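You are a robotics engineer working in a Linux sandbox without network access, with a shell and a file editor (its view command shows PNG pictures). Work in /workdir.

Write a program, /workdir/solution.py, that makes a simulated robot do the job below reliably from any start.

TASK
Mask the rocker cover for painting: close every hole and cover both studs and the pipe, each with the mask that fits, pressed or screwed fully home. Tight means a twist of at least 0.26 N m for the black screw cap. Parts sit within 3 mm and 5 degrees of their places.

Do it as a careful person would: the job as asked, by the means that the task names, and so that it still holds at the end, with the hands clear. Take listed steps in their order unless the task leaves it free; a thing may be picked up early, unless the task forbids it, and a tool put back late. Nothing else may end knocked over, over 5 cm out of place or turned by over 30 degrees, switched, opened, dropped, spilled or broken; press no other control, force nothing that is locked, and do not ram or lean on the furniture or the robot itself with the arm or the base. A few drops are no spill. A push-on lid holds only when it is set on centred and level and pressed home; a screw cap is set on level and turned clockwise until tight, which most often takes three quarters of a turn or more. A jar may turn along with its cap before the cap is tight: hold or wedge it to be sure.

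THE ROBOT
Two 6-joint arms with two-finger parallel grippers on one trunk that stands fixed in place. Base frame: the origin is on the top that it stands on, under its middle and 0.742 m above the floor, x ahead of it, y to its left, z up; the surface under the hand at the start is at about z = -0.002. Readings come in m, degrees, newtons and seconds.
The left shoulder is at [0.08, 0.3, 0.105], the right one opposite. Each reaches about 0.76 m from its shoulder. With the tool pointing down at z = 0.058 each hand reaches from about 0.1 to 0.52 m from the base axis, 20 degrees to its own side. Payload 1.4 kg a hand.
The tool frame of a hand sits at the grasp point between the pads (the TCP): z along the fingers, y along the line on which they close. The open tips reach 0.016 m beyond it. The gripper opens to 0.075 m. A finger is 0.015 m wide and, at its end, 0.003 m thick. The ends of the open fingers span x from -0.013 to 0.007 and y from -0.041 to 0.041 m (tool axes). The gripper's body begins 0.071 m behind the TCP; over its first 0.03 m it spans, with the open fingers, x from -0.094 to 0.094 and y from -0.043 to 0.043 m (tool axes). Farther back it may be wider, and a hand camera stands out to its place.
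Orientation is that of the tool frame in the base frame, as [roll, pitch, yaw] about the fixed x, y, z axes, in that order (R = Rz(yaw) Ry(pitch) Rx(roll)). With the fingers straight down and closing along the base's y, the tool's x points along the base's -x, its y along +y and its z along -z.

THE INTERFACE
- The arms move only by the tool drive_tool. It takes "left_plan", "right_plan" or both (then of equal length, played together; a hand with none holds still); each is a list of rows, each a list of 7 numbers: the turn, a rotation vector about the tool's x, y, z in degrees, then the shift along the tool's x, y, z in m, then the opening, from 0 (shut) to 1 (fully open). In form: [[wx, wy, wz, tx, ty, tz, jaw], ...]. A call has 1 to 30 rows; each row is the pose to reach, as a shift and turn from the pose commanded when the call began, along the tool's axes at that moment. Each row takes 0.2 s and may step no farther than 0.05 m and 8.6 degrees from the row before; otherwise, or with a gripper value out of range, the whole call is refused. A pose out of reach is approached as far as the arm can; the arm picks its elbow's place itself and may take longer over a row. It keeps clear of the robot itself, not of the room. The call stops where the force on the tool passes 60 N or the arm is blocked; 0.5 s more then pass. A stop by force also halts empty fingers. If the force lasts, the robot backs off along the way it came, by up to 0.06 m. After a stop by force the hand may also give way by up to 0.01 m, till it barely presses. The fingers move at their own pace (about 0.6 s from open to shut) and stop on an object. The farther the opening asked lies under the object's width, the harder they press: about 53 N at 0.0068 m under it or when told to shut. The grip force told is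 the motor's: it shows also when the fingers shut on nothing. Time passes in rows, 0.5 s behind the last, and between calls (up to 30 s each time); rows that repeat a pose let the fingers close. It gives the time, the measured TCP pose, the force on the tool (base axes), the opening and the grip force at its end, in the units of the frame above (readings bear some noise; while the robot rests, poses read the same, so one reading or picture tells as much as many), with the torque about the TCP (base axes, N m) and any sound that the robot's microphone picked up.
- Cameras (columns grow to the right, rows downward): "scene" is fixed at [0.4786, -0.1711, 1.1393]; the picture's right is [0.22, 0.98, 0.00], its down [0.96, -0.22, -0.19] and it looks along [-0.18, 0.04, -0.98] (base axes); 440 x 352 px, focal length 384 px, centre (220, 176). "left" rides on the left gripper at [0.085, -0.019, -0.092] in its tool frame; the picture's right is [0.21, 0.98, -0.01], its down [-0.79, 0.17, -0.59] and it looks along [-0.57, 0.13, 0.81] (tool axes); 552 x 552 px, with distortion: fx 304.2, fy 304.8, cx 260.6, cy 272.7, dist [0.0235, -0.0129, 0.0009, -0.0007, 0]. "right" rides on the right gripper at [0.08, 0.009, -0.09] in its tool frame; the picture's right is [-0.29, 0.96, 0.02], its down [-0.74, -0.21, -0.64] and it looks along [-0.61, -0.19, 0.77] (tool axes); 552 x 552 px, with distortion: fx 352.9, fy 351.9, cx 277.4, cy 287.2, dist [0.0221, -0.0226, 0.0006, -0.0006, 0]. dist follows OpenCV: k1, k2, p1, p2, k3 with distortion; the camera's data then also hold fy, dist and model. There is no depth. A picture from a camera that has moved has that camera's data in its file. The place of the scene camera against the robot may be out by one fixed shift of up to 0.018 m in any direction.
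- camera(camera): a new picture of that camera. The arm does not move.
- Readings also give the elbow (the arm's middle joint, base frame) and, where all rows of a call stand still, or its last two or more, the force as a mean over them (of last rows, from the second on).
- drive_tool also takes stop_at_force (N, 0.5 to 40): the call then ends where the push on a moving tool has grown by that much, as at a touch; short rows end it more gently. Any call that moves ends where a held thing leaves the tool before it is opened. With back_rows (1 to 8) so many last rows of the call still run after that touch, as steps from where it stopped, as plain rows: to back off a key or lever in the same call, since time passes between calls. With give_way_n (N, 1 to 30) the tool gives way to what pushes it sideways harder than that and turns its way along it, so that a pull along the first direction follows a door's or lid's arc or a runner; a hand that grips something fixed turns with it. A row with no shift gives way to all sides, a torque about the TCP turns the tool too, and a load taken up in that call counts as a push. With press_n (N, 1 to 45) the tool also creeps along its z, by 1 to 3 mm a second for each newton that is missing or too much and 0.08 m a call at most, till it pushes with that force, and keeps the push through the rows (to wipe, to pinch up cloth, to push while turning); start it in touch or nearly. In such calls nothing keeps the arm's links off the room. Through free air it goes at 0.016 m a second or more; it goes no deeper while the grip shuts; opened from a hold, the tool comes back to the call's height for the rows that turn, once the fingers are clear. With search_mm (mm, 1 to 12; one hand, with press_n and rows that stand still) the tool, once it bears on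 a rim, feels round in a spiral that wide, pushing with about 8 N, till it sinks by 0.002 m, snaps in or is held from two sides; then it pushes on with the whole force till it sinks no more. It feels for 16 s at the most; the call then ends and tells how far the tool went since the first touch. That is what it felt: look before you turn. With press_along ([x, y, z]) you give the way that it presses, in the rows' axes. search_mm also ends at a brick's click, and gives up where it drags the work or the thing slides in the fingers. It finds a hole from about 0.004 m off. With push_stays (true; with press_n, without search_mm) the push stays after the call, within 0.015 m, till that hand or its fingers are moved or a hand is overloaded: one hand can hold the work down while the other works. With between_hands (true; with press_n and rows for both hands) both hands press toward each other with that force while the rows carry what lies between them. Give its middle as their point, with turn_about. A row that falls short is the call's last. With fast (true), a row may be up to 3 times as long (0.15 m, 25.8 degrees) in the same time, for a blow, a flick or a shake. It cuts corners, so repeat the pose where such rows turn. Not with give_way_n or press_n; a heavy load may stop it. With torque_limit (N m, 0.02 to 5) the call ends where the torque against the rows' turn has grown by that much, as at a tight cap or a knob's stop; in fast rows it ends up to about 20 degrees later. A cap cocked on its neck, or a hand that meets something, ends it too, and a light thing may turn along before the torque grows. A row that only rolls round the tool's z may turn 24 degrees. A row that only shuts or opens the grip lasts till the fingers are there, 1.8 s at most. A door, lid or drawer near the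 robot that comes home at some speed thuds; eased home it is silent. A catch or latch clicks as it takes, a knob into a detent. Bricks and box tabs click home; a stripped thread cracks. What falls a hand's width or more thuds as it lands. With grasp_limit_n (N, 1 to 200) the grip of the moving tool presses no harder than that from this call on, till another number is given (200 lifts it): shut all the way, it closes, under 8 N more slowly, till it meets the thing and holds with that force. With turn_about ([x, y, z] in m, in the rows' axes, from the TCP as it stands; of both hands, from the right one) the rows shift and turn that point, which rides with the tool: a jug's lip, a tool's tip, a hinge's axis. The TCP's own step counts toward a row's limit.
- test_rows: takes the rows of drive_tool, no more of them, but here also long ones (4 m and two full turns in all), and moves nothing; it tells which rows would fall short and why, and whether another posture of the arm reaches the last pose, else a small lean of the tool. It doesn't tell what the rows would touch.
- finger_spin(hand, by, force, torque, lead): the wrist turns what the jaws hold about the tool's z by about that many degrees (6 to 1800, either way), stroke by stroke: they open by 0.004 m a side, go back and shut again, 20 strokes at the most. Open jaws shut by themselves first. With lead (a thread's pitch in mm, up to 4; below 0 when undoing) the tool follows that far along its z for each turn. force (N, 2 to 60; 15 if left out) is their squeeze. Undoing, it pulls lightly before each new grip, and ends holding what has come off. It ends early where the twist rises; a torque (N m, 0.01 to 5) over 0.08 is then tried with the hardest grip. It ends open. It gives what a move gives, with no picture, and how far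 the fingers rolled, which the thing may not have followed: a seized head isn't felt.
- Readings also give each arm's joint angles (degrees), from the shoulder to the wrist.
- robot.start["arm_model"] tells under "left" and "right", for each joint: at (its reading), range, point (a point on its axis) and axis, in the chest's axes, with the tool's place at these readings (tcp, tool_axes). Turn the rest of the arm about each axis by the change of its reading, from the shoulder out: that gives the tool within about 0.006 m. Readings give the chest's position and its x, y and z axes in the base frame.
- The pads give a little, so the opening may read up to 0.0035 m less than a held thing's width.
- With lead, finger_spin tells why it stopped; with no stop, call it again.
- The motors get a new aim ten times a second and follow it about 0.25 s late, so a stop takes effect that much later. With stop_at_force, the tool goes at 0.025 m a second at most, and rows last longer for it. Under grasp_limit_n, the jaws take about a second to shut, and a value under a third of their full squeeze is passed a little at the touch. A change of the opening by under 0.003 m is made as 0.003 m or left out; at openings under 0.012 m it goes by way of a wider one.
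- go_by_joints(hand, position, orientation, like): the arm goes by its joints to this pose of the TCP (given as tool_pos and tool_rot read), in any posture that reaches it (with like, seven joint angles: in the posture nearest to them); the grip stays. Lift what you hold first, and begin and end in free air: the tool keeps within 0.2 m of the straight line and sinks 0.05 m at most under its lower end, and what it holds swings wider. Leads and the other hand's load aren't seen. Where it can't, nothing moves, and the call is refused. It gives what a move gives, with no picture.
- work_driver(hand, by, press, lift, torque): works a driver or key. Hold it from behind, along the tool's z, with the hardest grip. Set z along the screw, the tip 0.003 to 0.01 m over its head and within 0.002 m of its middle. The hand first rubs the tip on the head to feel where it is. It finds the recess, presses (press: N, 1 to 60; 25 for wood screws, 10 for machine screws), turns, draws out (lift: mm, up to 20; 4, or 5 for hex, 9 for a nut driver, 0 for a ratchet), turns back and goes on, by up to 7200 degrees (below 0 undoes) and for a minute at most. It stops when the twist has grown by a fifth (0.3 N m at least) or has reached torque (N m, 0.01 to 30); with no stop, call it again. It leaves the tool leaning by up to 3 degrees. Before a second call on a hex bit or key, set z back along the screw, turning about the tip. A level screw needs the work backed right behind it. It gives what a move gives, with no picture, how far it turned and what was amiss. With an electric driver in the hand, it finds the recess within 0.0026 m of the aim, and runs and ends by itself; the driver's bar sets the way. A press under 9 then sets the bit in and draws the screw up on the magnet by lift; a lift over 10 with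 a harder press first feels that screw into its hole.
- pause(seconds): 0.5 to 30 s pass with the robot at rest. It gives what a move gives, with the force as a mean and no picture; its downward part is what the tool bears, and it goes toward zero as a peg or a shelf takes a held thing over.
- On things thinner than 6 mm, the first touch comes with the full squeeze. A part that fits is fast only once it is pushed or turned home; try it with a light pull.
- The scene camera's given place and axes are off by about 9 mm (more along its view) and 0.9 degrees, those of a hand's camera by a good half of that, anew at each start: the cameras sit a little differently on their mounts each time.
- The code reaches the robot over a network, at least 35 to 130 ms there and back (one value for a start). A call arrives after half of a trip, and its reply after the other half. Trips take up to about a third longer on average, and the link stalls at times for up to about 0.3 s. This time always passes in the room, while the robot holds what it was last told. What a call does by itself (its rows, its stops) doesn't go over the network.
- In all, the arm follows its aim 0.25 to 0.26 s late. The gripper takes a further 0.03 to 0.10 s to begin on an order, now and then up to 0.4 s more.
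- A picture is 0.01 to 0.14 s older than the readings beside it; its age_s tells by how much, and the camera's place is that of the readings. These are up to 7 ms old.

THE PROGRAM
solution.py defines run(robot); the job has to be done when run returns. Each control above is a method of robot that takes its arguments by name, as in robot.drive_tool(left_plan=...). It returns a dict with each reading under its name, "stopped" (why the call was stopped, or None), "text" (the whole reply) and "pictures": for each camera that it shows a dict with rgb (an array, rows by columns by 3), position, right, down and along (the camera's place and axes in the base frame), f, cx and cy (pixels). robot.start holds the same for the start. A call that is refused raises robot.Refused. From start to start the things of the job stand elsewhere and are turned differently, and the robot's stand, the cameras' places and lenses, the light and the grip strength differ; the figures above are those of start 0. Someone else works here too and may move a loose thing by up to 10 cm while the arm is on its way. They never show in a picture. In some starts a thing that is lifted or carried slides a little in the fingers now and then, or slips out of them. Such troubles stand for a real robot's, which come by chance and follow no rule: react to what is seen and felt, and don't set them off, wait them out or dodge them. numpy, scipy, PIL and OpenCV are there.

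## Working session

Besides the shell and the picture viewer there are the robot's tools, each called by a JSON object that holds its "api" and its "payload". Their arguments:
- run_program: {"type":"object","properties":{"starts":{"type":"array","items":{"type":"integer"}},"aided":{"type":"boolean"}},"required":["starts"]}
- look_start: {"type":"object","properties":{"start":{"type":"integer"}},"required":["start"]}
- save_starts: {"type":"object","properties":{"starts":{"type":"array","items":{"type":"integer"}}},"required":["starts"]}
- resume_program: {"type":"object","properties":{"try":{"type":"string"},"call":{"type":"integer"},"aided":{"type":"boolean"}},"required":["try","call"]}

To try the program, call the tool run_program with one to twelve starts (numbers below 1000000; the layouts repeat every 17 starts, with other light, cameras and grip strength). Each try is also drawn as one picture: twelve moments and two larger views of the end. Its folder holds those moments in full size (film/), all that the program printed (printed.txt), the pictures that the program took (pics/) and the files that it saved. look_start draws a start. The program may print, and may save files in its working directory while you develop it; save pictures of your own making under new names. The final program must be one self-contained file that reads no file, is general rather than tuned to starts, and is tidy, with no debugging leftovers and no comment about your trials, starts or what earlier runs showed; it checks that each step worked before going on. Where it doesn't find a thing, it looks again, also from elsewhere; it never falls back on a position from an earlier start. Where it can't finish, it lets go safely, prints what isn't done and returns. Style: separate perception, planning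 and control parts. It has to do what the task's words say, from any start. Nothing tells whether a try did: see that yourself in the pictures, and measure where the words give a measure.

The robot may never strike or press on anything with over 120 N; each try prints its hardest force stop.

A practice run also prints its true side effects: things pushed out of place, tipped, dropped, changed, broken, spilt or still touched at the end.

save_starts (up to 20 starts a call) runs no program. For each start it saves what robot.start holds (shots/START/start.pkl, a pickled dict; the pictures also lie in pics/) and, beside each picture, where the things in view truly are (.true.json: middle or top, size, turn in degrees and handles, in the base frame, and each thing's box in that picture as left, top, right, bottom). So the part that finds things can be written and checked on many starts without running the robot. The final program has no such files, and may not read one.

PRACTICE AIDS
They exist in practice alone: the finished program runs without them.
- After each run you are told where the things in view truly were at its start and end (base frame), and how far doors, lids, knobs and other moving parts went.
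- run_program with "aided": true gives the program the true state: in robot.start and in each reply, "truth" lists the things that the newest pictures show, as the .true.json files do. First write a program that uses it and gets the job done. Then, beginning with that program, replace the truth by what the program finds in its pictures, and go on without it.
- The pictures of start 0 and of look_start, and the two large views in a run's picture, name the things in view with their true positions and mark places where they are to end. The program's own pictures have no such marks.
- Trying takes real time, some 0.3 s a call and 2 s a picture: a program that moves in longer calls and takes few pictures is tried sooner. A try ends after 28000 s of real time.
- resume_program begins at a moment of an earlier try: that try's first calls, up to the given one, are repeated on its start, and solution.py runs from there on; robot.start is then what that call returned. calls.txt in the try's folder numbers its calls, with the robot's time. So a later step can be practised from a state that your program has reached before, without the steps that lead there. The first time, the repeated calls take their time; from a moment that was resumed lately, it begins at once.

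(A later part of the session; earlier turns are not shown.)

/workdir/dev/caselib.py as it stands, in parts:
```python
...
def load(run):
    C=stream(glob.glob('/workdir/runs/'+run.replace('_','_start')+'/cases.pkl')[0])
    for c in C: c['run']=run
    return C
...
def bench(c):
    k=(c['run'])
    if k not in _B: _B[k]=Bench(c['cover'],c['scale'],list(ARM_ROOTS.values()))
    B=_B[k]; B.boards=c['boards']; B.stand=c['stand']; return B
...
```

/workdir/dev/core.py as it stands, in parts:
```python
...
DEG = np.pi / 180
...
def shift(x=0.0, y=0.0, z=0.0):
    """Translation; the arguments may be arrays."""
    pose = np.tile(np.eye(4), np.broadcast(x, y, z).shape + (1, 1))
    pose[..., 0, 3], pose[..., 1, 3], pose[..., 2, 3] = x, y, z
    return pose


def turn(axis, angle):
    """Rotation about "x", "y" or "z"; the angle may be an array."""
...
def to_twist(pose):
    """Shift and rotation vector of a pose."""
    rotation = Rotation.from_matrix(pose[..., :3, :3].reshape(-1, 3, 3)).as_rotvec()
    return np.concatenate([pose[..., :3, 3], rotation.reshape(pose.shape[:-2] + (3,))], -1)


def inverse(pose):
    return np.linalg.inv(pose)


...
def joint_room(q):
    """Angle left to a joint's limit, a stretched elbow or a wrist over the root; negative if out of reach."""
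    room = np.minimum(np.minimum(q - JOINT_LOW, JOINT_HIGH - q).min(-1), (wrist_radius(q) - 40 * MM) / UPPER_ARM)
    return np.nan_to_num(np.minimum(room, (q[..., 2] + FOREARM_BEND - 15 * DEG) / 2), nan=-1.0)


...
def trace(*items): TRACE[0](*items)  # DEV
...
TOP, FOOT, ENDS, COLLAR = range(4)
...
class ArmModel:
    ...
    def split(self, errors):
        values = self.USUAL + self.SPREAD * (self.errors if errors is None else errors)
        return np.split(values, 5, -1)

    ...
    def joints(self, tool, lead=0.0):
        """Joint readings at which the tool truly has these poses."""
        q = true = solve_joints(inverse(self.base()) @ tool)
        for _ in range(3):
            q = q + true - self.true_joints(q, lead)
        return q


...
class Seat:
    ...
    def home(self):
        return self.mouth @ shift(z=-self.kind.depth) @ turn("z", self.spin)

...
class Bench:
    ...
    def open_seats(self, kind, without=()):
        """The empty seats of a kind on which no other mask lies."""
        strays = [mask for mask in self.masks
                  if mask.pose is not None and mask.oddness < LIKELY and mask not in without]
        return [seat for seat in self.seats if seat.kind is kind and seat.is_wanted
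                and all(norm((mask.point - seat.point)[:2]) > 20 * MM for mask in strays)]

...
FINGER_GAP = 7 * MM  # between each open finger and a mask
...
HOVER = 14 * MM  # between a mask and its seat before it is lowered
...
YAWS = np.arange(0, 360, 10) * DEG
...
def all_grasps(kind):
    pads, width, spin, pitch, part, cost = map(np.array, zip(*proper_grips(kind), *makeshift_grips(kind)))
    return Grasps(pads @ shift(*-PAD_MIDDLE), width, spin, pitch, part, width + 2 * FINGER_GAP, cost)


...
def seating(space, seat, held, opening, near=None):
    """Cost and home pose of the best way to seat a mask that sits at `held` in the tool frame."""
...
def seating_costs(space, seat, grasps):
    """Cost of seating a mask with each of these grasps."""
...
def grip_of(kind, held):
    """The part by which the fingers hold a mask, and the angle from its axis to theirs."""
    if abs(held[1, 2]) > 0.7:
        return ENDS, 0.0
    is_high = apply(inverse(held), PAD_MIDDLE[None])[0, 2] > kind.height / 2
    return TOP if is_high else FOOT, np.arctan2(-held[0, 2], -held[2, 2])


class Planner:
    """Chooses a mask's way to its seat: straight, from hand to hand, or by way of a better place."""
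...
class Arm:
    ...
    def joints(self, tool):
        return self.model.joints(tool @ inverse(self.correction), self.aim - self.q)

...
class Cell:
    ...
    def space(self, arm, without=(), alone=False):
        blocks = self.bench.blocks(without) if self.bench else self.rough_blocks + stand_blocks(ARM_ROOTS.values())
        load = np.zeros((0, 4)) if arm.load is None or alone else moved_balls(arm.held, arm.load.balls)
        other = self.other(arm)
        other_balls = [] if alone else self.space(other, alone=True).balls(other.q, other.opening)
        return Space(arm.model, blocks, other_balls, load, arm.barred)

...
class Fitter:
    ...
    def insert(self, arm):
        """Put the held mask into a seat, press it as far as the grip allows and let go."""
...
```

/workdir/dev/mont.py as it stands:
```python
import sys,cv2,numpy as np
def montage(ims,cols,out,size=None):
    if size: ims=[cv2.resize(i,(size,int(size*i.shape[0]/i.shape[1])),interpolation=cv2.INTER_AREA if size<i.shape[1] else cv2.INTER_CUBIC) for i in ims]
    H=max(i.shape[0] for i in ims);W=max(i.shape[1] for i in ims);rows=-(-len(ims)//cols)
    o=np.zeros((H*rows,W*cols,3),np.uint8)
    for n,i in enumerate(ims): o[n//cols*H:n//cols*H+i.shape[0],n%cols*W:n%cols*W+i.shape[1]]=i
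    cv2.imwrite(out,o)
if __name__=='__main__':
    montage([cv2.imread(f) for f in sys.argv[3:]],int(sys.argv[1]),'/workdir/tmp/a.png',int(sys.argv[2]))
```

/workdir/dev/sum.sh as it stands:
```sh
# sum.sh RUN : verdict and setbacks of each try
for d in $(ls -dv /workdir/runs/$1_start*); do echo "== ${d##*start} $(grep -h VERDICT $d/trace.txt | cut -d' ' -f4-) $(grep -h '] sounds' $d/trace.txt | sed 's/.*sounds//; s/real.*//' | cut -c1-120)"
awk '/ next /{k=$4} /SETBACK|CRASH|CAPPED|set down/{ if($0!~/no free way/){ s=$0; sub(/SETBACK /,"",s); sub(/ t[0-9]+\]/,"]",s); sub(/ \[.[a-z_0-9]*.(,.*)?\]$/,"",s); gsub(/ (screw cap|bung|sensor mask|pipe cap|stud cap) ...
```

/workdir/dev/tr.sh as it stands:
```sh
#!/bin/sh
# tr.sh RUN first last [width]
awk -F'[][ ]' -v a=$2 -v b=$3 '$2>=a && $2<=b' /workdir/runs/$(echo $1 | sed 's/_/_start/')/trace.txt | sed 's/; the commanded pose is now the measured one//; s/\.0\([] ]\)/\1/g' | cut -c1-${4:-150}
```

```bash
cd /workdir && sh dev/sum.sh 032 30
```

```text
== 42 10 t=748 bla-!? blu-!? blu-!? blu-!? blu-!? ora-!? red-1.7 gre+0.2 gre+0.2 yel-!? yel-!? yel-!? yel-!?  [] 
[96] orange it is not needed; [99] orange it is not needed; 
== 44 10 t=734 bla-!? blu-!? blu-!? blu-!? blu-!? ora-!? red-1.4 gre+0.7 gre+0.7 yel-!? yel-!? yel-!? yel-!?  [] 
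[97] orange it is not needed; [100] orange it is not needed; [312] green absent; 
== 45 10 t=1104 bla-!? blu-!? blu-!? blu-!? blu-!? ora-!? red-0.3 gre+0.5 gre+0.5 yel-!? yel-!? yel-!? yel-!?  [] 
[95] orange it is not needed; [98] orange it is not needed; [469] green it has slipped out of the fingers; [498] set down green [179.9 34.3 6.3]; [552] green it has slipped out of the fingers; [575] set down green [182.7 29.5 7.2]; [595] green it has slipped out of the fingers; [665] green absent; 
== 46 10 t=718 bla-!? blu-!? blu-!? blu-!? blu-!? ora-!? red-1.4 gre-0.2 gre-0.2 yel-!? yel-!? yel-!? yel-!?  [] 
[110] orange it is not needed; [113] orange it is not needed; [256] green no way to grip it; [307] set down green [153.2 -16.9 7.5]; 
== 113 0 t=1453 bla-0.2 blu-0.0 blu-0.0 blu-0.0 blu-0.0 ora+0.1 red-0.3 gre+0.5 gre+0.5 yel-0.1 yel-0.1 yel-0.1 yel-0.1  [] 
[95] black absent; [98] black absent; [101] blue absent; [201] black absent; [355] green it does not sit straight in its seat; [446] green stopped in row 4 (right hand): the held thing left the too; 
== 125 0 t=1072 bla-0.8 blu-0.9 blu+0.1 blu+0.1 blu+0.1 ora-0.7 red-1.8 gre+0.2 gre+0.2 yel+0.1 yel+0.1 yel+0.1 yel+0.1  [] 
[93] black absent; [96] black absent; [99] black absent; [102] black absent; 
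== 130 0 t=1046 bla-0.2 blu+0.0 blu+0.0 blu+1.0 blu+0.0 ora+0.1 red-0.3 gre+0.6 gre+0.6 yel+0.9 yel+0.9 yel-0.1 yel-0.1  [] 
[107] black absent; 
== 147 2 t=1744 bla-0.3 blu-0.1 blu-0.1 blu-!? blu-!? ora+0.1 red-0.3 gre+0.5 gre+0.5 yel-0.2 yel-0.2 yel-0.2 yel-0.2  [] 
[96] black absent; [99] black absent; [349] set down blue [190.8 19.5 15.4]; [375] set down blue [114.2 -19.9 15.9]; [394] set down blue [168.4 4.8 16.4]; [418] set down blue [108.9 -26.3 16.3]; [974] set down blue [191.1 19.9 16.4]; [1000] set down blue [147.8 -34.2 16.9]; [1034] set down blue [183.1 22.6 16.8]; [1061] set down blue [105.6 -19.3 17.3]; [1096] set down blue [172.1 12.9 17.4]; [1115] set down blue [108.0 -4.8 16.2]; [1156] set down blue [167.3 3.9 16.9]; [1177] set down blue [105.4 -29.8 16.4]; [1220] set down blue [164.8 8.5 16.8]; [1244] set down blue [102.3 -42.0 16.4]; 
```

```bash
cd /workdir && sh dev/tr.sh 032_147 85 480 170 | head -120; cat runs/032_start147/printed.txt | tail -8
```

```text
[93 t115] next black screw cap [756.8 -529.9 12] 0.0651 1
[96 t119] examine #0 black [767.3 -535 18.8] tilt 111 ov 0.44/0.81 0
[96 t119] SETBACK black screw cap there is no such mask where it seemed to be ['pick', 'examine']
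[96 t119] next black screw cap [757.3 -426.6 12] 0.247 1
[99 t126] examine #1 black [724 -447.7 37.6] tilt 26 ov 0.53/0.59 20.7
[99 t126] SETBACK black screw cap there is no such mask where it seemed to be ['pick', 'examine']
[99 t126] next black screw cap [220 -624.4 12] 0.719 1
[102 t133] examine #2 black [212.3 -647.4 15.9] tilt 3 ov 0.95/1.59 0
[102 t133] plan right -0.511 0 24.3 0 [-66 35 79 67 0 26]
[105 t136] examine #3 black [213.4 -645.6 14.4] tilt 2 ov 0.95/1.61 0
[114 t149] grip [-0.5 -0.2 -1.7] 10.3 10.4 50.6
[116 t150] held #4 black tilt 1 ov 0.93/1.33 [-0.9 -0.3 -0.5 -0.3 -0.6 0.6]
[119 t154] held #5 black tilt 2 ov 0.75/1.03 [0.2 -0.1 -0.2 -0.8 0.1 0.2]
[128 t164] held #6 black tilt 4 ov 0.81/1.11 [0.1 0 -0.3 -0.3 0.3 0.2]
[128 t164] entry [0 4] [0.8 4.9 -0.1] 17.1 true 0.069 2
[130 t166] held #7 black tilt 4 ov 0.78/1.04 [0.1 -0.1 -0.2 -1.2 0.6 0.9]
[139 t175] held #8 black tilt 3 ov 0.80/1.10 [-0.1 0.3 -0.3 -0.8 0.5 -0.2]
[139 t175] entry [0 0] [-0.7 -0.3 -4.2] 8.3 true 0.065 0
[143 t180] seated #9 black tilt 2 ov 0.86/1.28 [-0.1 0.4 4.7]
[146 t182] seated #10 black tilt 3 ov 0.84/1.27 [-0.5 0.4 4.6]
[156] screw 90/0.09
[163 t204] seated #11 black tilt 1 ov 0.93/1.38 [-0 -0.2 4.2]
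[182] screw 180/0
[189 t237] seated #12 black tilt 2 ov 0.93/1.37 [-0 -0.4 2.8]
[209] screw 190/0.08
[216 t270] seated #13 black tilt 2 ov 0.95/1.41 [-0.1 -0.2 1]
[243] screw 180/0.03
[250 t305] seated #14 black tilt 2 ov 0.95/1.38 [-0.1 -0.2 -0.4]
[257] screw 31.5/0.15 39/0.2 42/0.24 45/0.31 48/0.3 51/0.34 54/0.36 57/0.71
[269 t325] seated #15 black tilt 1 ov 0.92/1.32 [-0.1 0 -1.6]
[269 t325] next blue bung [496.8 -579 12] 0.00179 1
[272 t328] examine #16 blue [495.2 -578.3 17.7] tilt 1 ov 0.93/1.61 0
[272 t328] plan right -0.305 0 28.1 20 [-30 49 54 55 0 -1]
[275 t332] examine #17 blue [494.6 -579.1 17.3] tilt 0 ov 0.93/1.60 0
[281 t341] grip [0.6 0.5 1.6] 14.1 12.5 51.1
[283 t343] held #18 blue tilt 1 ov 0.91/1.30 [0 -0 0.2 0.2 -0.3 -0.3]
[286 t346] held #19 blue tilt 1 ov 0.95/1.38 [0.3 0 -0.5 -0.1 -0.5 0.1]
[292 t352] held #20 blue tilt 2 ov 0.94/1.30 [0.1 0.1 -0.2 0 0.3 0]
[292 t352] entry [0 0] [0.8 0.2 -3.5] 5.8 true 0.058 3
[293] press 6/11.1 12/6.1 20/4.7 27/-0.55 34/-5.8/snap
[302 t367] seated #21 blue tilt 1 ov 0.98/1.50 [-0.4 0.1 -0.5]
[302 t367] next blue bung [205.5 -415.6 12] 0.0282 1
[305 t371] examine #22 blue [197.9 -410.9 16.9] tilt 0 ov 0.97/1.53 0
[305 t371] plan right -0.144 0 28.1 0 [-33 -6 132 55 2 11]
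[308 t374] examine #23 blue [198.3 -410.8 17] tilt 0 ov 0.97/1.54 0
[311 t380] grip [0.4 0 -0.3] 14.1 12.5 50.6
[313 t381] held #24 blue tilt 0 ov 0.90/1.28 [0 -0.1 -0.1 -0 -0.5 0.1]
[316 t385] held #25 blue tilt 1 ov 0.97/1.32 [0.4 0.2 -0.6 0.3 0.2 0.2]
[322 t391] held #26 blue tilt 3 ov 0.97/1.29 [0 -0 0 -0.1 0.5 0]
[322 t391] entry [0 0] [-1.3 0.4 -3.4] 6 true 0.058 2
[323] press 6/10.6 12/6.1 20/4.7 27/3.5 34/-1.27 41/-5.9/snap
[333 t407] seated #27 blue tilt 1 ov 0.99/1.40 [-0.3 -0.1 -0.5]
[333 t407] next blue bung [384.5 231.1 12] 0.0846 1
[336 t410] examine #28 blue [379.5 227.4 17] tilt 1 ov 0.97/1.54 0
[336 t410] plan left -0.384 0 28.1 10 [-9 16 106 46 0 -2]
[339 t413] examine #29 blue [380 226.9 16.2] tilt 1 ov 0.97/1.56 0
[342 t419] grip [0.8 0.1 -0.4] 14.1 12.5 51.4
[344 t421] held #30 blue tilt 1 ov 0.91/1.29 [0.5 0.1 0.2 0.1 -0.4 0]
[349 t431] set down blue bung [190.8 19.5 15.4]
[352 t436] next blue bung [89 -106.4 12] 0.203 1
[357 t443] examine #31 blue [86.2 -110.9 18.3] tilt 0 ov 0.97/1.51 0
[357 t443] plan left -0.355 0 28.1 10 [-83 28 87 53 1 -4]
[363 t455] examine #32 blue [86.5 -109.4 16.4] tilt 1 ov 0.98/1.52 0
[368 t464] grip [0.6 -0.7 0.5] 14.1 12.8 51.2
[370 t465] held #33 blue tilt 1 ov 0.92/1.23 [0.5 -0 0.4 0.4 -0.7 -0.2]
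[375 t474] set down blue bung [114.2 -19.9 15.9]
[378 t479] next blue bung [190.8 19.5 15.4] 0 2
[381 t481] examine #34 blue [188.5 20.2 16.8] tilt 0 ov 0.97/1.53 0
[381 t481] plan left -0.374 0 28.1 10 [-61 9 114 46 0 -12]
[384 t484] examine #35 blue [188.5 20 16.6] tilt 0 ov 0.97/1.55 0
[387 t489] grip [0.3 -0.3 -0.7] 14.1 12.5 50.8
[389 t491] held #36 blue tilt 2 ov 0.93/1.28 [0.1 -0.2 0.1 -0.5 -1.5 0.2]
[394 t500] set down blue bung [168.4 4.8 16.4]
[397 t504] next blue bung [114.2 -19.9 15.9] 0 2
[402 t512] examine #37 blue [113.9 -19.3 18.1] tilt 1 ov 0.96/1.47 0
[402 t512] plan left -0.373 0 28.1 10 [-77 11 111 47 1 -6]
[408 t523] examine #38 blue [112.9 -18.9 16.9] tilt 0 ov 0.96/1.52 0
[411 t529] grip [0 0.5 0.4] 14.1 12.6 51.1
[413 t530] held #39 blue tilt 1 ov 0.91/1.28 [0.2 -0.1 0.6 0 -1.3 0]
[418 t540] set down blue bung [108.9 -26.3 16.3]
[421 t544] next orange sensor mask [481.8 38.4 12] 0.0171 1
[424 t548] examine #40 orange [479 33.3 12.6] tilt 19 ov 0.96/1.53 0
[424 t548] plan left 0.451 0 25.3 20 [-37 35 84 34 -26 -34]
[427 t551] examine #41 orange [478.9 35.3 12.5] tilt 19 ov 0.96/1.48 0
[431 t559] grip [0.9 -0.4 0.7] 11.3 9.7 51.1
[433 t561] held #42 orange tilt 25 ov 0.93/1.18 [-2.9 0.3 4 -0.6 -6.1 -0.2]
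[436 t566] held #43 orange tilt 2 ov 0.94/1.25 [-0.3 0.1 0.2 1.2 1.5 0.1]
[446 t576] held #44 orange tilt 2 ov 0.92/1.20 [0.2 -0.1 -0.3 0.2 1.2 0.1]
[446 t576] entry [0 0] [-1.1 0.3 -3.7] 3.6 true 0.059 5
[447] press 6/8.9 12/7.2 20/5.6 27/0.09 34/-3.1 41/-4.3 48/-5.5 48/-5.6 20/4.2 27/1.31 34/-3.2 41/-4.7 48/-5.9 48/-6
[465 t613] held #45 orange tilt 1 ov 0.90/1.18 [0.2 -0.1 -0.6 0.1 0.6 -0]
[467 t614] held #46 orange tilt 0 ov 0.91/1.21 [0.3 -0.1 -0.8 -0 1.1 0.2]
[474 t622] held #47 orange tilt 2 ov 0.96/1.24 [0.2 0.1 -0.4 0.1 0.4 0]
[474 t622] entry [0 0] [-0.9 2.6 -3] 2.1 true 0.059 4
[475] press 6/9 12/8 20/6.1 27/2 34/-2.4 41/-3.9 48/-5.1 48/-5.2 20/4.1 27/-0.88 34/-3 41/-4.1 48/-5.4 48/-5.6
```

```bash
cd /workdir && cat dev/snap.py; cat dev/rp.py | head -40; grep -n "plan left" runs/032_start130/trace.txt runs/032_start113/trace.txt | head -12
```

```text
# snap.py RUN CALL : replays with the code of that run, pickles the Cell to tmp/cell.pkl
import sys,importlib.util; sys.path.insert(0,'/workdir/dev')
spec=importlib.util.spec_from_file_location('core','/workdir/runs/%s/core_used.py'%sys.argv[1].replace('_','_start')); m=importlib.util.module_from_spec(spec); sys.modules['core']=m; spec.loader.exec_module(m)
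from rp import *
C=replay(sys.argv[1],int(sys.argv[2])); C.robot=C.tb=None
for a in C.arms: a.robot=None
pickle.dump(C,open('/workdir/tmp/cell.pkl','wb'))
# replay a run up to a call; gives the Cell
import sys; sys.path.insert(0,'/workdir/dev')
from lab import *
import core
def replay(run,upto):
    TRACE[0]=lambda *a:0; core.print=lambda *a:0; S={}; init=core.Cell.__init__
    def init2(C,*a): init(C,*a); S['C']=C
    core.Cell.__init__=init2
    try: core.run(Replay(run.replace('_','_start'),upto))
    except End as e: print('ended',e); S['C'].tb=e.__traceback__
    return S['C']
runs/032_start130/trace.txt:29:[172 t212] plan left -0.351 0 28.1 10 [-84 29 86 54 4 11]
runs/032_start130/trace.txt:40:[204 t258] plan left 0.788 0 28.1 30 [-11 0 128 23 -7 -15]
runs/032_start130/trace.txt:62:[274 t356] plan left -0.887 0 33.7 10 [-24 15 105 49 0 -8]
runs/032_start130/trace.txt:92:[364 t466] plan left 0.654 0 26.2 30 [-31 -9 136 25 -9 -20]
runs/032_start130/trace.txt:157:[581 t771] plan left 11.1 1 21 80 [-83 0 134 65 13 61]
runs/032_start113/trace.txt:23:[133 t172] plan left -0.348 0 28.1 10 [-84 28 88 52 3 8]
runs/032_start113/trace.txt:34:[167 t225] plan left 0.801 0 28.1 30 [-12 0 129 21 -7 -13]
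runs/032_start113/trace.txt:59:[241 t334] plan left -0.86 0 33.7 10 [-24 14 106 49 0 -9]
runs/032_start113/trace.txt:278:[1048 t1365] plan left 10.8 1 21 90 [-77 -5 137 63 18 66]
```

```bash
cd /workdir && time python dev/snap.py 032_147 345 && cat > tmp/q.py <<'EOF'
import sys; sys.path.insert(0,'/workdir/dev')
from lab import *
import core
C=pickle.load(open('tmp/cell.pkl','rb')); P=Planner(C); arm=C.arms[0]; print(arm.hand,arm.load.name,arm.part,np.array(grip_of(arm.load,arm.held))/DEG, to_twist(arm.held))
for seat in C.bench.open_seats(arm.load):
    sp=C.space(arm,(seat,),alone=True)
    print(seat.point,seating(sp,seat,arm.held,arm.width+2*FINGER_GAP,arm.q)[0])
    homes=seat.home@turn('z',YAWS); tools=homes@inverse(arm.held)
    for t in (tools,shift(z=seat.kind.depth+HOVER)@tools):
        print(np.round(joint_room(sp.model.joints(t))/DEG,0))
    g=all_grasps(arm.load); g=g[(g.spin==0)&(g.part==TOP)]
    print(np.c_[g.pitch/DEG,g.cost,seating_costs(sp,seat,g)].round(2)[:10])
EOF
python tmp/q.py
```

```text
ended (346, 'drive_tool')
left blue bung 0 [0.   9.75] [ 0.01  0.    0.04 -0.26 -2.96  0.02]
[ 0.32 -0.17  0.05] inf
[-57. -57. -57. -57. -57. -57. -57. -57. -57. -57. -57. -57. -57. -57. -57. -57. -57. -57. -57. -57. -57. -57. -57. -57. -57. -57. -57. -57. -57. -57. -57. -57. -57. -57. -57. -57.]
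[-57. -57. -57. -57. -57. -57. -57. -57. -57. -57. -57. -57. -57. -57. -57. -57. -57. -57. -57. -57. -57. -57. -57. -57. -57. -57. -57. -57. -57. -57. -57. -57. -57. -57. -57. -57.]
[[-40.     1.95   2.66]
 [-30.     1.1    1.57]
 [-20.     0.49   1.09]
 [-10.     0.12    inf]
 [  0.     0.      inf]
 [ 10.     0.05    inf]
 [ 20.     0.18    inf]
 [ 30.     0.41   0.42]
 [ 40.     0.73   0.59]
 [ 50.     1.14   0.82]]
[ 0.32 -0.1   0.05] inf
[-19. -29. -39. -49. -59. -54. -44. -34. -24. -13.  -3.   1.   2.   4.   5.   7.   8.   9.   9.   9.   9.   9.   8.   8.   8.   8.   8.   9.   8.   6.   5.   3.   2.   0.  -1.  -8.]
[-19. -29. -39. -49. -59. -54. -44. -34. -24. -13.  -9.  -8.  -6.  -5.  -3.  -2.  -1.   0.   1.   2.   2.   2.   2.   2.   2.   2.   1.  -0.  -2.  -3.  -4.  -6.  -7.  -9. -10. -11.]
[[-40.     1.95   3.28]
 [-30.     1.1    1.79]
 [-20.     0.49   0.62]
 [-10.     0.12   0.43]
 [  0.     0.     0.69]
 [ 10.     0.05   0.44]
 [ 20.     0.18   0.24]
 [ 30.     0.41   0.36]
 [ 40.     0.73   0.55]
 [ 50.     1.14   0.79]]
real	0m29.911s
user	0m31.725s
sys	0m0.380s
```

```bash
cd /workdir && for s in 42 44 45 46; do echo "== $s: handovers $(grep -c '] handover' runs/032_start$s/trace.txt), lay downs $(grep -c 'EXP lay' runs/032_start$s/trace.txt)"; done; sh dev/tr.sh 032_45 425 700 150 | grep -v examine
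```

```text
== 42: handovers 7, lay downs 6
== 44: handovers 6, lay downs 6
== 45: handovers 7, lay downs 6
== 46: handovers 3, lay downs 6
[444 t595] stopped stopped in row 4 (left hand): the held thing left the tool []
[446 t597] grip [3.6 -2.1 2.8] 12.2 9 5
[448 t599] held #56 green tilt 87 ov 0.96/1.19 [-2.4 0 -1.2 0.2 1.7 -0.5]
[453 t611] handover [288.2 65.8 90.1] [-21 20 103 63 42 -48] [83 -2 151 -31 41 -82] 10
[454 t611] held #57 green tilt 71 ov 0.96/1.21 [0.1 -0 -0 0.2 1.7 -0.4]
[455 t611] offered #58 green tilt 71 ov 0.90/1.23 [-0.7 1.1 1.9]
[460 t620] stopped stopped in row 4 (right hand): the held thing left the tool []
[461 t620] PRINT The left arm keeps its aim: it found no way there; nothing moved
[462 t620] PRINT The right arm keeps its aim: it found no way there; nothing moved
[462 t620] grip [0.2 -0.1 0.7] 12.2 7.3 15
[466 t625] held #59 green tilt 71 ov 0.00/-0.30 [-0.3 -0 -0.2 -0 0 0]
[469 t627] SETBACK green stud cap it has slipped out of the fingers ['advance', 'see_held']
[469 t627] next green stud cap [285.2 23.5 18.6] 0 1
[475 t636] plan right 15.5 2 34.7 0 [60 31 88 55 3 -31]
[489 t658] stopped stopped in row 3 (right hand): the held thing left the tool []
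[491 t660] grip [-0.7 -0.8 2.6] 20.7 15.5 6
[493 t662] held #62 green tilt 88 ov 0.98/1.12 [-1.4 -0 -0.9 -0.1 -0.6 0.2]
[498 t669] set down green stud cap [179.9 34.3 6.3]
[501 t674] next green stud cap [179.9 34.3 6.3] 0 2
[507 t683] plan left 4.21 1 26.2 100 [-70 9 118 48 11 78]
[518 t699] grip [-0.1 1.3 -0.6] 12.2 9.2 4.4
[520 t701] held #65 green tilt 88 ov 0.96/1.22 [-0.3 0.1 -0 -0 0.5 0.1]
[526 t715] handover [211.7 -17.1 94.4] [-44 9 111 47 33 -76] [97 -18 136 36 44 -43] 10
[527 t715] held #66 green tilt 53 ov 0.99/0.96 [-0.1 -0.2 0.1 0 0.6 -0.2]
[528 t715] offered #67 green tilt 54 ov 0.92/1.21 [0.3 0.2 0.7]
[543 t733] stopped stopped in row 4 (right hand): the held thing left the tool []
[544 t733] PRINT The left arm keeps its aim: it found no way there; nothing moved
[545 t733] PRINT The right arm keeps its aim: it found no way there; nothing moved
[545 t733] grip [-4.4 -1 0.6] 12.2 7.7 10.7
[549 t738] held #68 green tilt 53 ov 0.00/-0.18 [-0.3 -0 -0.3 -0 -0.1 0]
[552 t740] SETBACK green stud cap it has slipped out of the fingers ['advance', 'see_held']
[552 t740] next green stud cap [200.5 4.9 12] 0 1
[557 t747] plan right 15.3 2 34.7 0 [61 21 104 52 2 41]
[566 t760] stopped stopped in row 3 (right hand): the held thing left the tool []
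[568 t761] grip [0.6 0.8 -0.5] 20.7 13.7 12.3
[570 t763] held #71 green tilt 88 ov 0.98/1.10 [-0.5 0 -0.3 0.2 0 -0.4]
[575 t772] set down green stud cap [182.7 29.5 7.2]
[578 t777] next green stud cap [182.7 29.5 7.2] 0 2
[583 t785] plan left 3.99 1 26.2 90 [-77 13 115 52 1 87]
[590 t797] grip [0.2 -0.7 0.3] 12.2 6.9 15.1
[592 t799] held #74 green tilt 108 ov 0.38/0.19 [2.5 -1.4 6.7 0.8 -20.1 -2.7]
[595 t801] SETBACK green stud cap it has slipped out of the fingers ['advance', 'see_held']
[595 t801] next green stud cap [186.9 33.1 12] 0 1
[598 t804] plan left 3.88 1 26.2 90 [-61 18 108 59 -6 -81]
[602 t811] plan left 4.28 1 26.2 90 [-77 8 122 45 0 87]
[615 t834] stopped stopped in row 4 (left hand): the held thing left the tool []
[617 t835] grip [-1 0.4 0.5] 12.2 9 4.5
[619 t837] held #78 green tilt 88 ov 0.94/1.21 [0.5 0.1 0.4 -0 -0.6 -0.1]
[624 t849] handover [336.2 80.5 107] [-12 19 107 59 51 -75] [41 2 110 27 -13 72] 0
[625 t849] held #79 green tilt 42 ov 0.96/1.21 [0 -0.2 0.2 0.2 0.4 0]
[626 t849] offered #80 green tilt 43 ov 0.93/1.33 [-1 0.6 -1.3]
[639 t865] stopped stopped in row 1 (left hand): the held thing left the tool []
[640 t865] PRINT The left arm keeps its aim: it found no way there; nothing moved
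[641 t865] PRINT The right arm keeps its aim: it found no way there; nothing moved
[641 t865] grip [0.7 -1.5 -1.2] 12.2 9.7 6.8
[645 t870] held #81 green tilt 43 ov 0.91/1.07 [-0.4 -0 -0 -0 -0.9 -0]
[645 t870] EXP lay down green stud cap
[655 t890] next green stud cap [136.6 -6.8 12] 0 1
[658 t892] plan left 4.29 1 26.2 90 [-66 13 115 46 5 -75]
[666 t908] next green stud cap [167.1 74.8 12] 0.163 1
[670 t916] plan left 4.15 1 26.2 90 [-53 0 130 52 2 -106]
[678 t928] grip [0.8 0.6 -0.4] 12.2 9 6
[680 t930] held #86 green tilt 91 ov 0.92/1.16 [-1 -0.1 -0.4 -0.1 -0.3 0.1]
[684 t938] handover [378.4 90.7 106] [-12 12 109 45 39 -86] [36 4 116 6 -21 61] 0
[685 t938] held #87 green tilt 55 ov 0.95/1.22 [-0 -0 0.2 -0.1 0.4 -0.1]
[686 t938] offered #88 green tilt 55 ov 0.95/1.32 [-0.6 1.4 -0.3]
```

```bash
cd /workdir && cat > tmp/q.py <<'EOF'
import glob,re,collections
rows=[]
for f in sorted(glob.glob('runs/02[5-9]_*/trace.txt')+glob.glob('runs/03*/trace.txt')):
    L=open(f).read().split('\n'); kind=''; ho=False; part=0
    for i,l in enumerate(L):
        if '] next ' in l: kind=l.split()[3]; ho=False
        if '] plan ' in l: part=l.split()[5]
        if '] handover' in l: ho=True
        m=re.search(r'\] grip \[(.*)\] (\S+) (\S+) (\S+)',l)
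        if m and kind in('green','red'):
            w,o,fo=map(float,m.groups()[1:]); c=int(l[1:].split()[0])
            st=[re.search(r'row (\d+) \((\w+)',x).groups() for x in L[max(i-4,0):i] if 'held thing' in x and 'stopped stopped' in x]
            nxt=' '.join(L[i+1:i+3]); lost='slipped' in nxt
            rows.append((kind,'HO' if ho else 'p'+part,round(o/w,2),fo,st,lost,f[5:-10],c))
for k in sorted({r[:2] for r in rows}):
    R=[r for r in rows if r[:2]==k]; print(k,len(R),'lost',sum(r[5] for r in R))
    print('   ok ',' '.join(f"{r[2]:.2f}/{r[3]:.0f}{'s' if r[4] else ''}" for r in sorted(R,key=lambda r:r[2]) if not r[5])[:900])
    print('   bad',[(r[2],r[3],r[4],r[6],r[7]) for r in R if r[5]])
EOF
python tmp/q.py
```

```text
('green', 'HO') 19 lost 2
   ok  0.66/14s 0.75/7 0.78/9 0.78/7 0.80/6s 0.80/7s 0.80/21 0.81/22 0.82/10 0.84/11s 0.90/17 0.90/13 0.90/18 0.90/18 0.92/15 0.92/15 0.92/20
   bad [(0.6, 15.0, [('4', 'right')], '032_start45', 462), (0.63, 10.7, [('4', 'right')], '032_start45', 545)]
('green', 'p0') 80 lost 0
   ok  0.62/47s 0.69/6s 0.69/6s 0.70/9s 0.70/4s 0.72/4s 0.72/4s 0.73/4s 0.73/4s 0.73/13 0.73/4s 0.74/15 0.74/16 0.74/9 0.75/16 0.75/6 0.76/4 0.76/14 0.76/14 0.77/7s 0.77/7 0.77/4s 0.77/10 0.77/17 0.78/6s 0.78/6 0.78/8s 0.78/9s 0.78/8 0.78/6 0.78/8 0.78/17 0.78/5s 0.79/6s 0.79/10 0.80/8s 0.80/19 0.80/18 0.80/7 0.80/17 0.81/10 0.81/12 0.81/10 0.81/17 0.81/21 0.82/10 0.82/11s 0.82/6 0.82/12 0.82/12 0.82/19 0.83/11 0.83/11 0.83/6 0.83/19 0.83/14 0.83/18 0.84/13 0.84/8s 0.84/10s 0.84/9 0.84/11 0.85/12 0.85/15 0.85/10s 0.85/10 0.86/15 0.86/17 0.86/17 0.86/17 0.86/11 0.87/9 0.87/10 0.87/11 0.89/18 0.89/18 0.90/16 0.90/16 1.04/0s 1.16/42
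   bad []
('green', 'p1') 16 lost 1
   ok  0.62/47s 0.64/48s 0.74/5s 0.74/5s 0.74/5s 0.74/4s 0.74/6 0.75/4 0.76/18 0.76/19 0.83/10s 0.87/11 0.87/13 0.87/11 0.90/10
   bad [(0.57, 15.1, [], '032_start45', 590)]
('green', 'p2') 3 lost 0
   ok  0.66/12s 0.75/6s 0.82/26
   bad []
('red', 'HO') 6 lost 0
   ok  0.69/6 0.77/11 0.78/14 0.79/12 0.83/19 0.86/19
   bad []
('red', 'p0') 98 lost 0
   ok  0.63/4 0.64/3 0.65/7 0.67/5s 0.67/9 0.68/6s 0.68/8s 0.69/16s 0.69/9 0.71/2 0.71/19s 0.72/2 0.73/1 0.73/2 0.73/3 0.75/11 0.75/11 0.75/12 0.75/11 0.75/10 0.75/12 0.75/11s 0.75/12 0.75/12 0.75/3 0.75/6 0.75/4 0.75/4 0.75/4 0.76/6 0.76/7s 0.76/6 0.76/7 0.76/12 0.76/14s 0.77/7 0.77/9s 0.77/9s 0.77/9s 0.77/9s 0.77/11 0.77/9s 0.77/10s 0.77/10s 0.77/10 0.77/12s 0.77/7 0.77/7 0.78/9s 0.78/10s 0.78/9 0.78/10s 0.78/9s 0.78/9 0.78/10s 0.78/9 0.78/8 0.78/9s 0.78/9 0.78/8 0.78/9 0.78/9s 0.78/9s 0.78/10 0.78/10s 0.78/8s 0.78/9s 0.78/9s 0.78/9s 0.78/9s 0.78/9s 0.78/10 0.78/10s 0.78/9 0.78/10s 0.78/9s 0.78/9s 0.78/9 0.78/8 0.78/6 0.78/7 0.79/9 0.79/12 0.79/9s 0.79/8 0.79/8 0.80/9 0.80/10 0.80/8s 0.80/10s 0.80/9 0.80/9 0.80/9s 0.80/9 0.80/16 0.81/9 0.83/24 0.83/19
   bad []
('red', 'p1') 4 lost 0
   ok  0.73/2 0.75/10 0.82/14 0.83/15
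   bad []
```

```bash
cd /workdir && sh dev/tr.sh 032_147 475 560 190 | grep -v examine; sh dev/tr.sh 032_113 320 460 150 | grep -v examine
```

```text
[475] press 6/9 12/8 20/6.1 27/2 34/-2.4 41/-3.9 48/-5.1 48/-5.2 20/4.1 27/-0.88 34/-3 41/-4.1 48/-5.4 48/-5.6
[493 t659] held #48 orange tilt 1 ov 0.97/1.27 [0.2 -0 -0.5 0.1 0.1 -0]
[495 t661] held #49 orange tilt 1 ov 0.90/1.18 [0.4 -0 -0.7 0.1 0.4 0.1]
[500 t666] held #50 orange tilt 1 ov 0.96/1.24 [0.2 0 -0.1 -0.2 -0.1 0.1]
[500 t666] entry [1 0] [1.1 1.6 -2.8] 1.8 true 0.058 3
[502 t668] held #51 orange tilt 3 ov 0.96/1.26 [-0.2 0 0 0.3 1.3 0.1]
[512 t678] held #52 orange tilt 2 ov 0.97/1.24 [-0.1 0.1 0.3 -0.1 0.3 0.1]
[512 t678] entry [-1 0] [-0.2 -0.5 -10.4] 2.3 true 0.049 3
[513] press 6/0.7 12/-0.59 20/-3 27/-5.9 34/-12.1 41/-13.7/snap
[523 t696] seated #53 orange tilt 1 ov 0.96/1.43 [0.2 0 -0.1]
[523 t696] next red pipe cap [351.4 146.4 32.7] 0.0509 1
[526 t699] plan left -0.859 0 33.7 10 [-24 14 106 49 0 -3]
[533 t712] grip [-0 0.4 -0.7] 19.7 15.4 7
[535 t714] held #56 red tilt 1 ov 0.95/1.23 [-0.3 -0.3 0.2 -0 -0.6 -0]
[538 t716] held #57 red tilt 0 ov 0.95/1.14 [-0 0.1 0.1 -0.1 0.3 0.1]
[546 t724] held #58 red tilt 2 ov 0.97/1.18 [-0.1 -0 0.1 0.1 -0 -0]
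[546 t724] entry [0 0] [-0.6 0.8 -10.7] 0.4 true 0.067 3
[547] press 4/0.95 4/1.24
[550 t731] held #59 red tilt 1 ov 0.97/1.19 [0 -0.1 0.6 0.3 1 -0.1]
[554 t736] seated #60 red tilt 1 ov 0.94/1.34 [-0.3 -0 0.4]
[557 t738] seated #61 red tilt 0 ov 0.95/1.34 [-0.1 -0.1 0.4]
[323 t440] held #42 green tilt 4 ov 0.97/1.11 [0.1 -0.8 -1.8 1 0.3 -0.4]
[323 t440] entry [0 0] [8.7 -8.3 -11.4] 6 true 0.065 55
[324] press 4/5.7 4/5.4
[327 t445] held #43 green tilt 2 ov 0.97/1.11 [0.1 -0.2 -0.3 0.2 0.2 -0.1]
[331 t451] seated #44 green tilt 9 ov 0.68/0.81 [1.2 -2.2 6.7]
[334 t453] seated #45 green tilt 8 ov 0.79/1.01 [0.8 -2.3 7.5]
[342] press 13/-4.5 20/-5.2 27/-8.1 34/-10.3 41/-10.8 48/-11.5 48/-11.6
[352 t474] seated #46 green tilt 3 ov 0.82/1.04 [0.8 -0.6 12.1]
[355 t476] seated #47 green tilt 12 ov 0.82/0.99 [1.1 -1.6 13.4]
[355 t476] SETBACK green stud cap it does not sit straight in its seat ['make_fast', 'press_from_above', 'inspect']
[355 t476] next blue bung [532.8 -491.8 12] 0.689 1
[358 t480] plan right 0.261 0 28.1 20 [-20 47 59 54 -2 -5]
[367 t494] grip [-0.7 -0 -3.7] 14.1 12.3 51.1
[369 t496] held #50 blue tilt 1 ov 0.90/1.16 [-1.7 -0.2 2.7 -0.9 0.9 0.5]
[372 t500] held #51 blue tilt 1 ov 0.97/1.33 [0.7 0.2 -1.1 0 -1.1 -0.4]
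[377 t505] held #52 blue tilt 2 ov 0.92/1.21 [0.3 0 -0.4 0 0 -0.1]
[377 t505] entry [0 0] [-0.7 0.1 -4.9] 5.3 true 0.058 3
[378] press 6/9.4 12/5.2 20/3.2 27/-4.7/snap
[386 t520] seated #53 blue tilt 1 ov 0.97/1.41 [-0.4 0.1 -0.3]
[386 t520] next green stud cap [368.6 -276.6 75.6] -0.5 1
[389 t522] plan right 2.32 0 26.2 20 [-19 8 120 41 -31 66]
[393 t530] plan right 9.25 0 26.2 90 [-5 30 83 73 -8 35]
[396 t533] plan right 4.61 1 26.2 100 [0 22 92 64 4 43]
[399 t536] plan right 8.85 0 26.2 90 [-3 29 84 73 -5 38]
[408 t548] grip [-0.3 0.9 -0.4] 12.2 9.5 6.5
[410 t550] held #59 green tilt 97 ov 0.91/1.18 [0.1 -0 0.3 0.2 -0.1 0.3]
[415 t562] handover [241 41.5 95.5] [40 29 85 58 -41 38] [-79 -27 147 21 -31 72] 50
[416 t562] held #60 green tilt 103 ov 0.95/1.12 [0 -0.1 0 0.2 -1.2 -0.4]
[417 t562] offered #61 green tilt 104 ov 0.95/1.22 [-0.1 -1.1 1.6]
[422 t570] stopped stopped in row 5 (left hand): the held thing left the tool []
[423 t570] PRINT The left arm keeps its aim: it found no way there; nothing moved
[424 t570] PRINT The right arm keeps its aim: it found no way there; nothing moved
[424 t570] grip [0.2 0.8 -0.5] 12.2 8 14.5
[428 t575] held #62 green tilt 104 ov 0.92/1.11 [0.4 -0.1 0.4 0 -1 0.1]
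[435 t592] handover [362.3 -9.5 123.3] [-20 23 102 36 56 -83] [20 -4 150 -40 -38 62] 0
[436 t592] held #63 green tilt 79 ov 0.95/1.15 [0 -0.1 -0.1 0.1 -0.1 -0.1]
[437 t592] offered #64 green tilt 79 ov 0.96/1.25 [-0.4 0.8 0.3]
[443 t602] grip [-0.7 0.6 0.3] 12.2 9.5 9
[444 t603] stopped stopped in row 4 (right hand): the held thing left the tool []
[445 t603] PRINT The left arm keeps its aim: it found no way there; nothing moved
[446 t603] PRINT The right arm keeps its aim: it found no way there; nothing moved
[446 t603] SETBACK green stud cap stopped in row 4 (right hand): the held thing left the tool ['advance', 'hand_over', 'release', 'set_jaw', 'command'
[449 t607] held #65 green tilt 75 ov 0.91/0.96 [2 -0.1 2 0.1 9.3 0.1]
[452 t611] held #66 green tilt 10 ov 0.92/1.10 [1.7 -0.1 1 0.1 -10.5 -0.1]
[455 t613] held #67 green tilt 0 ov 0.92/1.20 [-0.1 -0 -0.1 0 0.4 0]
[459 t618] held #68 green tilt 2 ov 0.94/1.17 [0 0 -0.1 0 0 0]
[459 t618] entry [0 0] [-0.6 0.1 -3.1] 4.3 true 0.072 1
```

```bash
cd /workdir && sh dev/tr.sh 032_113 275 324 150; cat dev/show.py | head -30
```

```text
[276] press 13/0.12 20/-1.07 27/-3.7 34/-8.8/snap
[283 t388] seated #35 red tilt 1 ov 0.97/1.41 [0.2 -0.1 -0.4]
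[283 t388] next green stud cap [309.3 157.1 32.7] 0.0456 1
[286 t391] examine #36 green [305 154.1 31.6] tilt 1 ov 0.94/1.53 20.7
[286 t391] plan right 0.34 0 26.2 20 [61 51 48 58 2 9]
[293 t404] examine #37 green [305.8 153.8 30.7] tilt 1 ov 0.96/1.54 20.7
[299 t414] grip [0.2 0.2 0.7] 12.2 9.8 6.7
[301 t416] held #38 green tilt 1 ov 0.92/1.12 [0.6 -0.1 0.4 0 1.3 0.1]
[304 t420] held #39 green tilt 1 ov 0.92/1.15 [-0.1 -0.1 0.1 0.3 -0.5 0]
[310 t426] held #40 green tilt 1 ov 0.92/1.11 [-0 0.1 0.1 -0.2 -0 0.1]
[310 t426] entry [0 0] [0.9 0.6 -1.3] 6.7 true 0.072 1
[312 t428] held #41 green tilt 1 ov 0.91/1.10 [-0.1 -0.1 0.1 -0.2 -0.3 -0]
[323 t440] held #42 green tilt 4 ov 0.97/1.11 [0.1 -0.8 -1.8 1 0.3 -0.4]
[323 t440] entry [0 0] [8.7 -8.3 -11.4] 6 true 0.065 55
[324] press 4/5.7 4/5.4
# show.py RUN SIZE COLS call[:zoom[:u,v]] ...  -> tmp/a.png with the pictures of these calls
import sys; sys.path.insert(0,'/workdir/dev')
from lab import *
import glob
run='/workdir/runs/'+sys.argv[1].replace('_','_start'); L=stream(run+'/log.pkl'); ims=[]; S=int(sys.argv[2])
for a in sys.argv[4:]:
    a=a.split(':'); n=int(a[0])
    while L[n][0]!='camera': n-=1
    im=list(unpacked(L[n][2])['pictures'].values())[0]['rgb'][...,::-1]; z=S/im.shape[1]*(float(a[1]) if len(a)>1 else 1)
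    c=np.array(eval(a[2])) if len(a)>2 else np.array(im.shape[1::-1])/2
    im=cv2.warpAffine((255*(im/255.)**.8).astype('u1'),np.c_[np.eye(2)*z,S/2-z*c],(S,S),flags=cv2.INTER_CUBIC)
    cv2.putText(im,f"{n} {L[n][1]['camera']}",(2,13),0,.45,(0,0,0),3); cv2.putText(im,f"{n} {L[n][1]['camera']}",(2,13),0,.45,(255,255,255)); ims.append(im)
montage(ims,int(sys.argv[3]),'/workdir/tmp/a.png')
```

```bash
cd /workdir && python dev/show.py 032_113 330 4 310:2:276,380 312:2:276,380 323:2:276,380 327:2:276,380 331:1.5:276,330 334:1.5:276,330 352:1.5:276,330 355:1.5:276,330; cat dev/calls.py | head -20; python dev/calls.py 032_113 311 324 | cut -c1-200
```

```text
# calls.py RUN first last [hand] -> commanded rows and readings of these calls
import sys; sys.path.insert(0,'/workdir/dev')
from lab import *
L=stream('/workdir/runs/'+sys.argv[1].replace('_','_start')+'/log.pkl')
for n in range(int(sys.argv[2]),int(sys.argv[3])+1):
    name,k,r=L[n]
    if name=='camera':
        print(n,'camera',k['camera'],*[f"{t['name'][:3]}{(np.array(t['centre'])*1e3).round().astype(int)}t{t['tilt']}" for t in r.get('truth',[]) if len(sys.argv)>4 and t['name'].startswith(tuple(sys.argv[4:]))]); continue
    if 't' not in r or name=='test_rows': print(n,name,r.get('refused','')); continue
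    h=k.get('hand') or ('left' if 'left_plan' in k else 'right'); P=np.array(k.get(h+'_plan',[[0]*7]))
    f=lambda x,d=0:'['+' '.join(f'{v:.{d}f}' for v in x)+']'
    print(n,f"t{r['t']:.1f}",h[0],name[:2],len(P),'rot',f(P[-1,:3]),'sh',f(P[-1,3:6]*1e3),'pos',f(np.array(r[h+'_tool_pos'])*1e3),'q',f(np.delete(r[h+'_joint angles'],2)),'F',f(r[h+'_contact_force']),f"o{r[h+'_opening']*1e3:.1f}",r.get('heard') or '',(r['stopped'] or '')[:60])
311 t428.4 r dr 5 rot [-2 -2 1] sh [-8 0 -22] pos [382 -267 86] q [8 6 107 54 105 48] F [-0 -0 -1] o9.8  
312 camera right
313 t430.4 r dr 5 rot [0 -2 -1] sh [-3 -3 -1] pos [381 -268 88] q [8 5 107 54 105 48] F [1 1 -1] o9.8  
314 t431.4 r dr 2 rot [-1 -1 0] sh [-3 3 1] pos [381 -268 89] q [8 5 107 54 105 48] F [2 0 -0] o9.8  
315 t432.4 r dr 2 rot [-0 -0 0] sh [-1 1 0] pos [381 -268 89] q [8 5 107 54 105 48] F [1 1 -1] o9.8  
316 t433.4 r dr 2 rot [-0 -0 0] sh [-1 1 0] pos [381 -268 89] q [8 5 107 54 105 48] F [1 1 -1] o9.8  
317 t434.4 r dr 2 rot [-0 -0 0] sh [-1 1 0] pos [382 -268 89] q [8 5 107 54 105 48] F [0 1 -0] o9.8  
318 t435.8 r dr 4 rot [3 2 -1] sh [8 -1 17] pos [383 -268 85] q [8 6 107 54 106 48] F [-3 0 4] o9.8  
319 t436.8 r dr 2 rot [1 1 -0] sh [2 -0 5] pos [386 -270 84] q [8 6 106 54 106 48] F [-3 1 6] o9.8  
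320 t437.8 r dr 2 rot [1 1 -0] sh [2 -0 5] pos [389 -272 80] q [8 8 106 53 106 48] F [-2 -0 5] o10.5  
321 t438.8 r dr 2 rot [1 1 -0] sh [2 -0 4] pos [390 -273 78] q [8 8 106 53 107 47] F [-1 -1 7] o11.2  
322 t439.8 r dr 2 rot [0 0 -0] sh [2 -0 3] pos [392 -274 73] q [8 9 106 52 107 47] F [-1 -2 6] o11.2  
323 camera right
324 t442.1 r dr 7 rot [-4 -1 1] sh [7 -4 -8] pos [391 -274 73] q [8 6 110 48 107 48] F [2 -0 4] o11.2  
```

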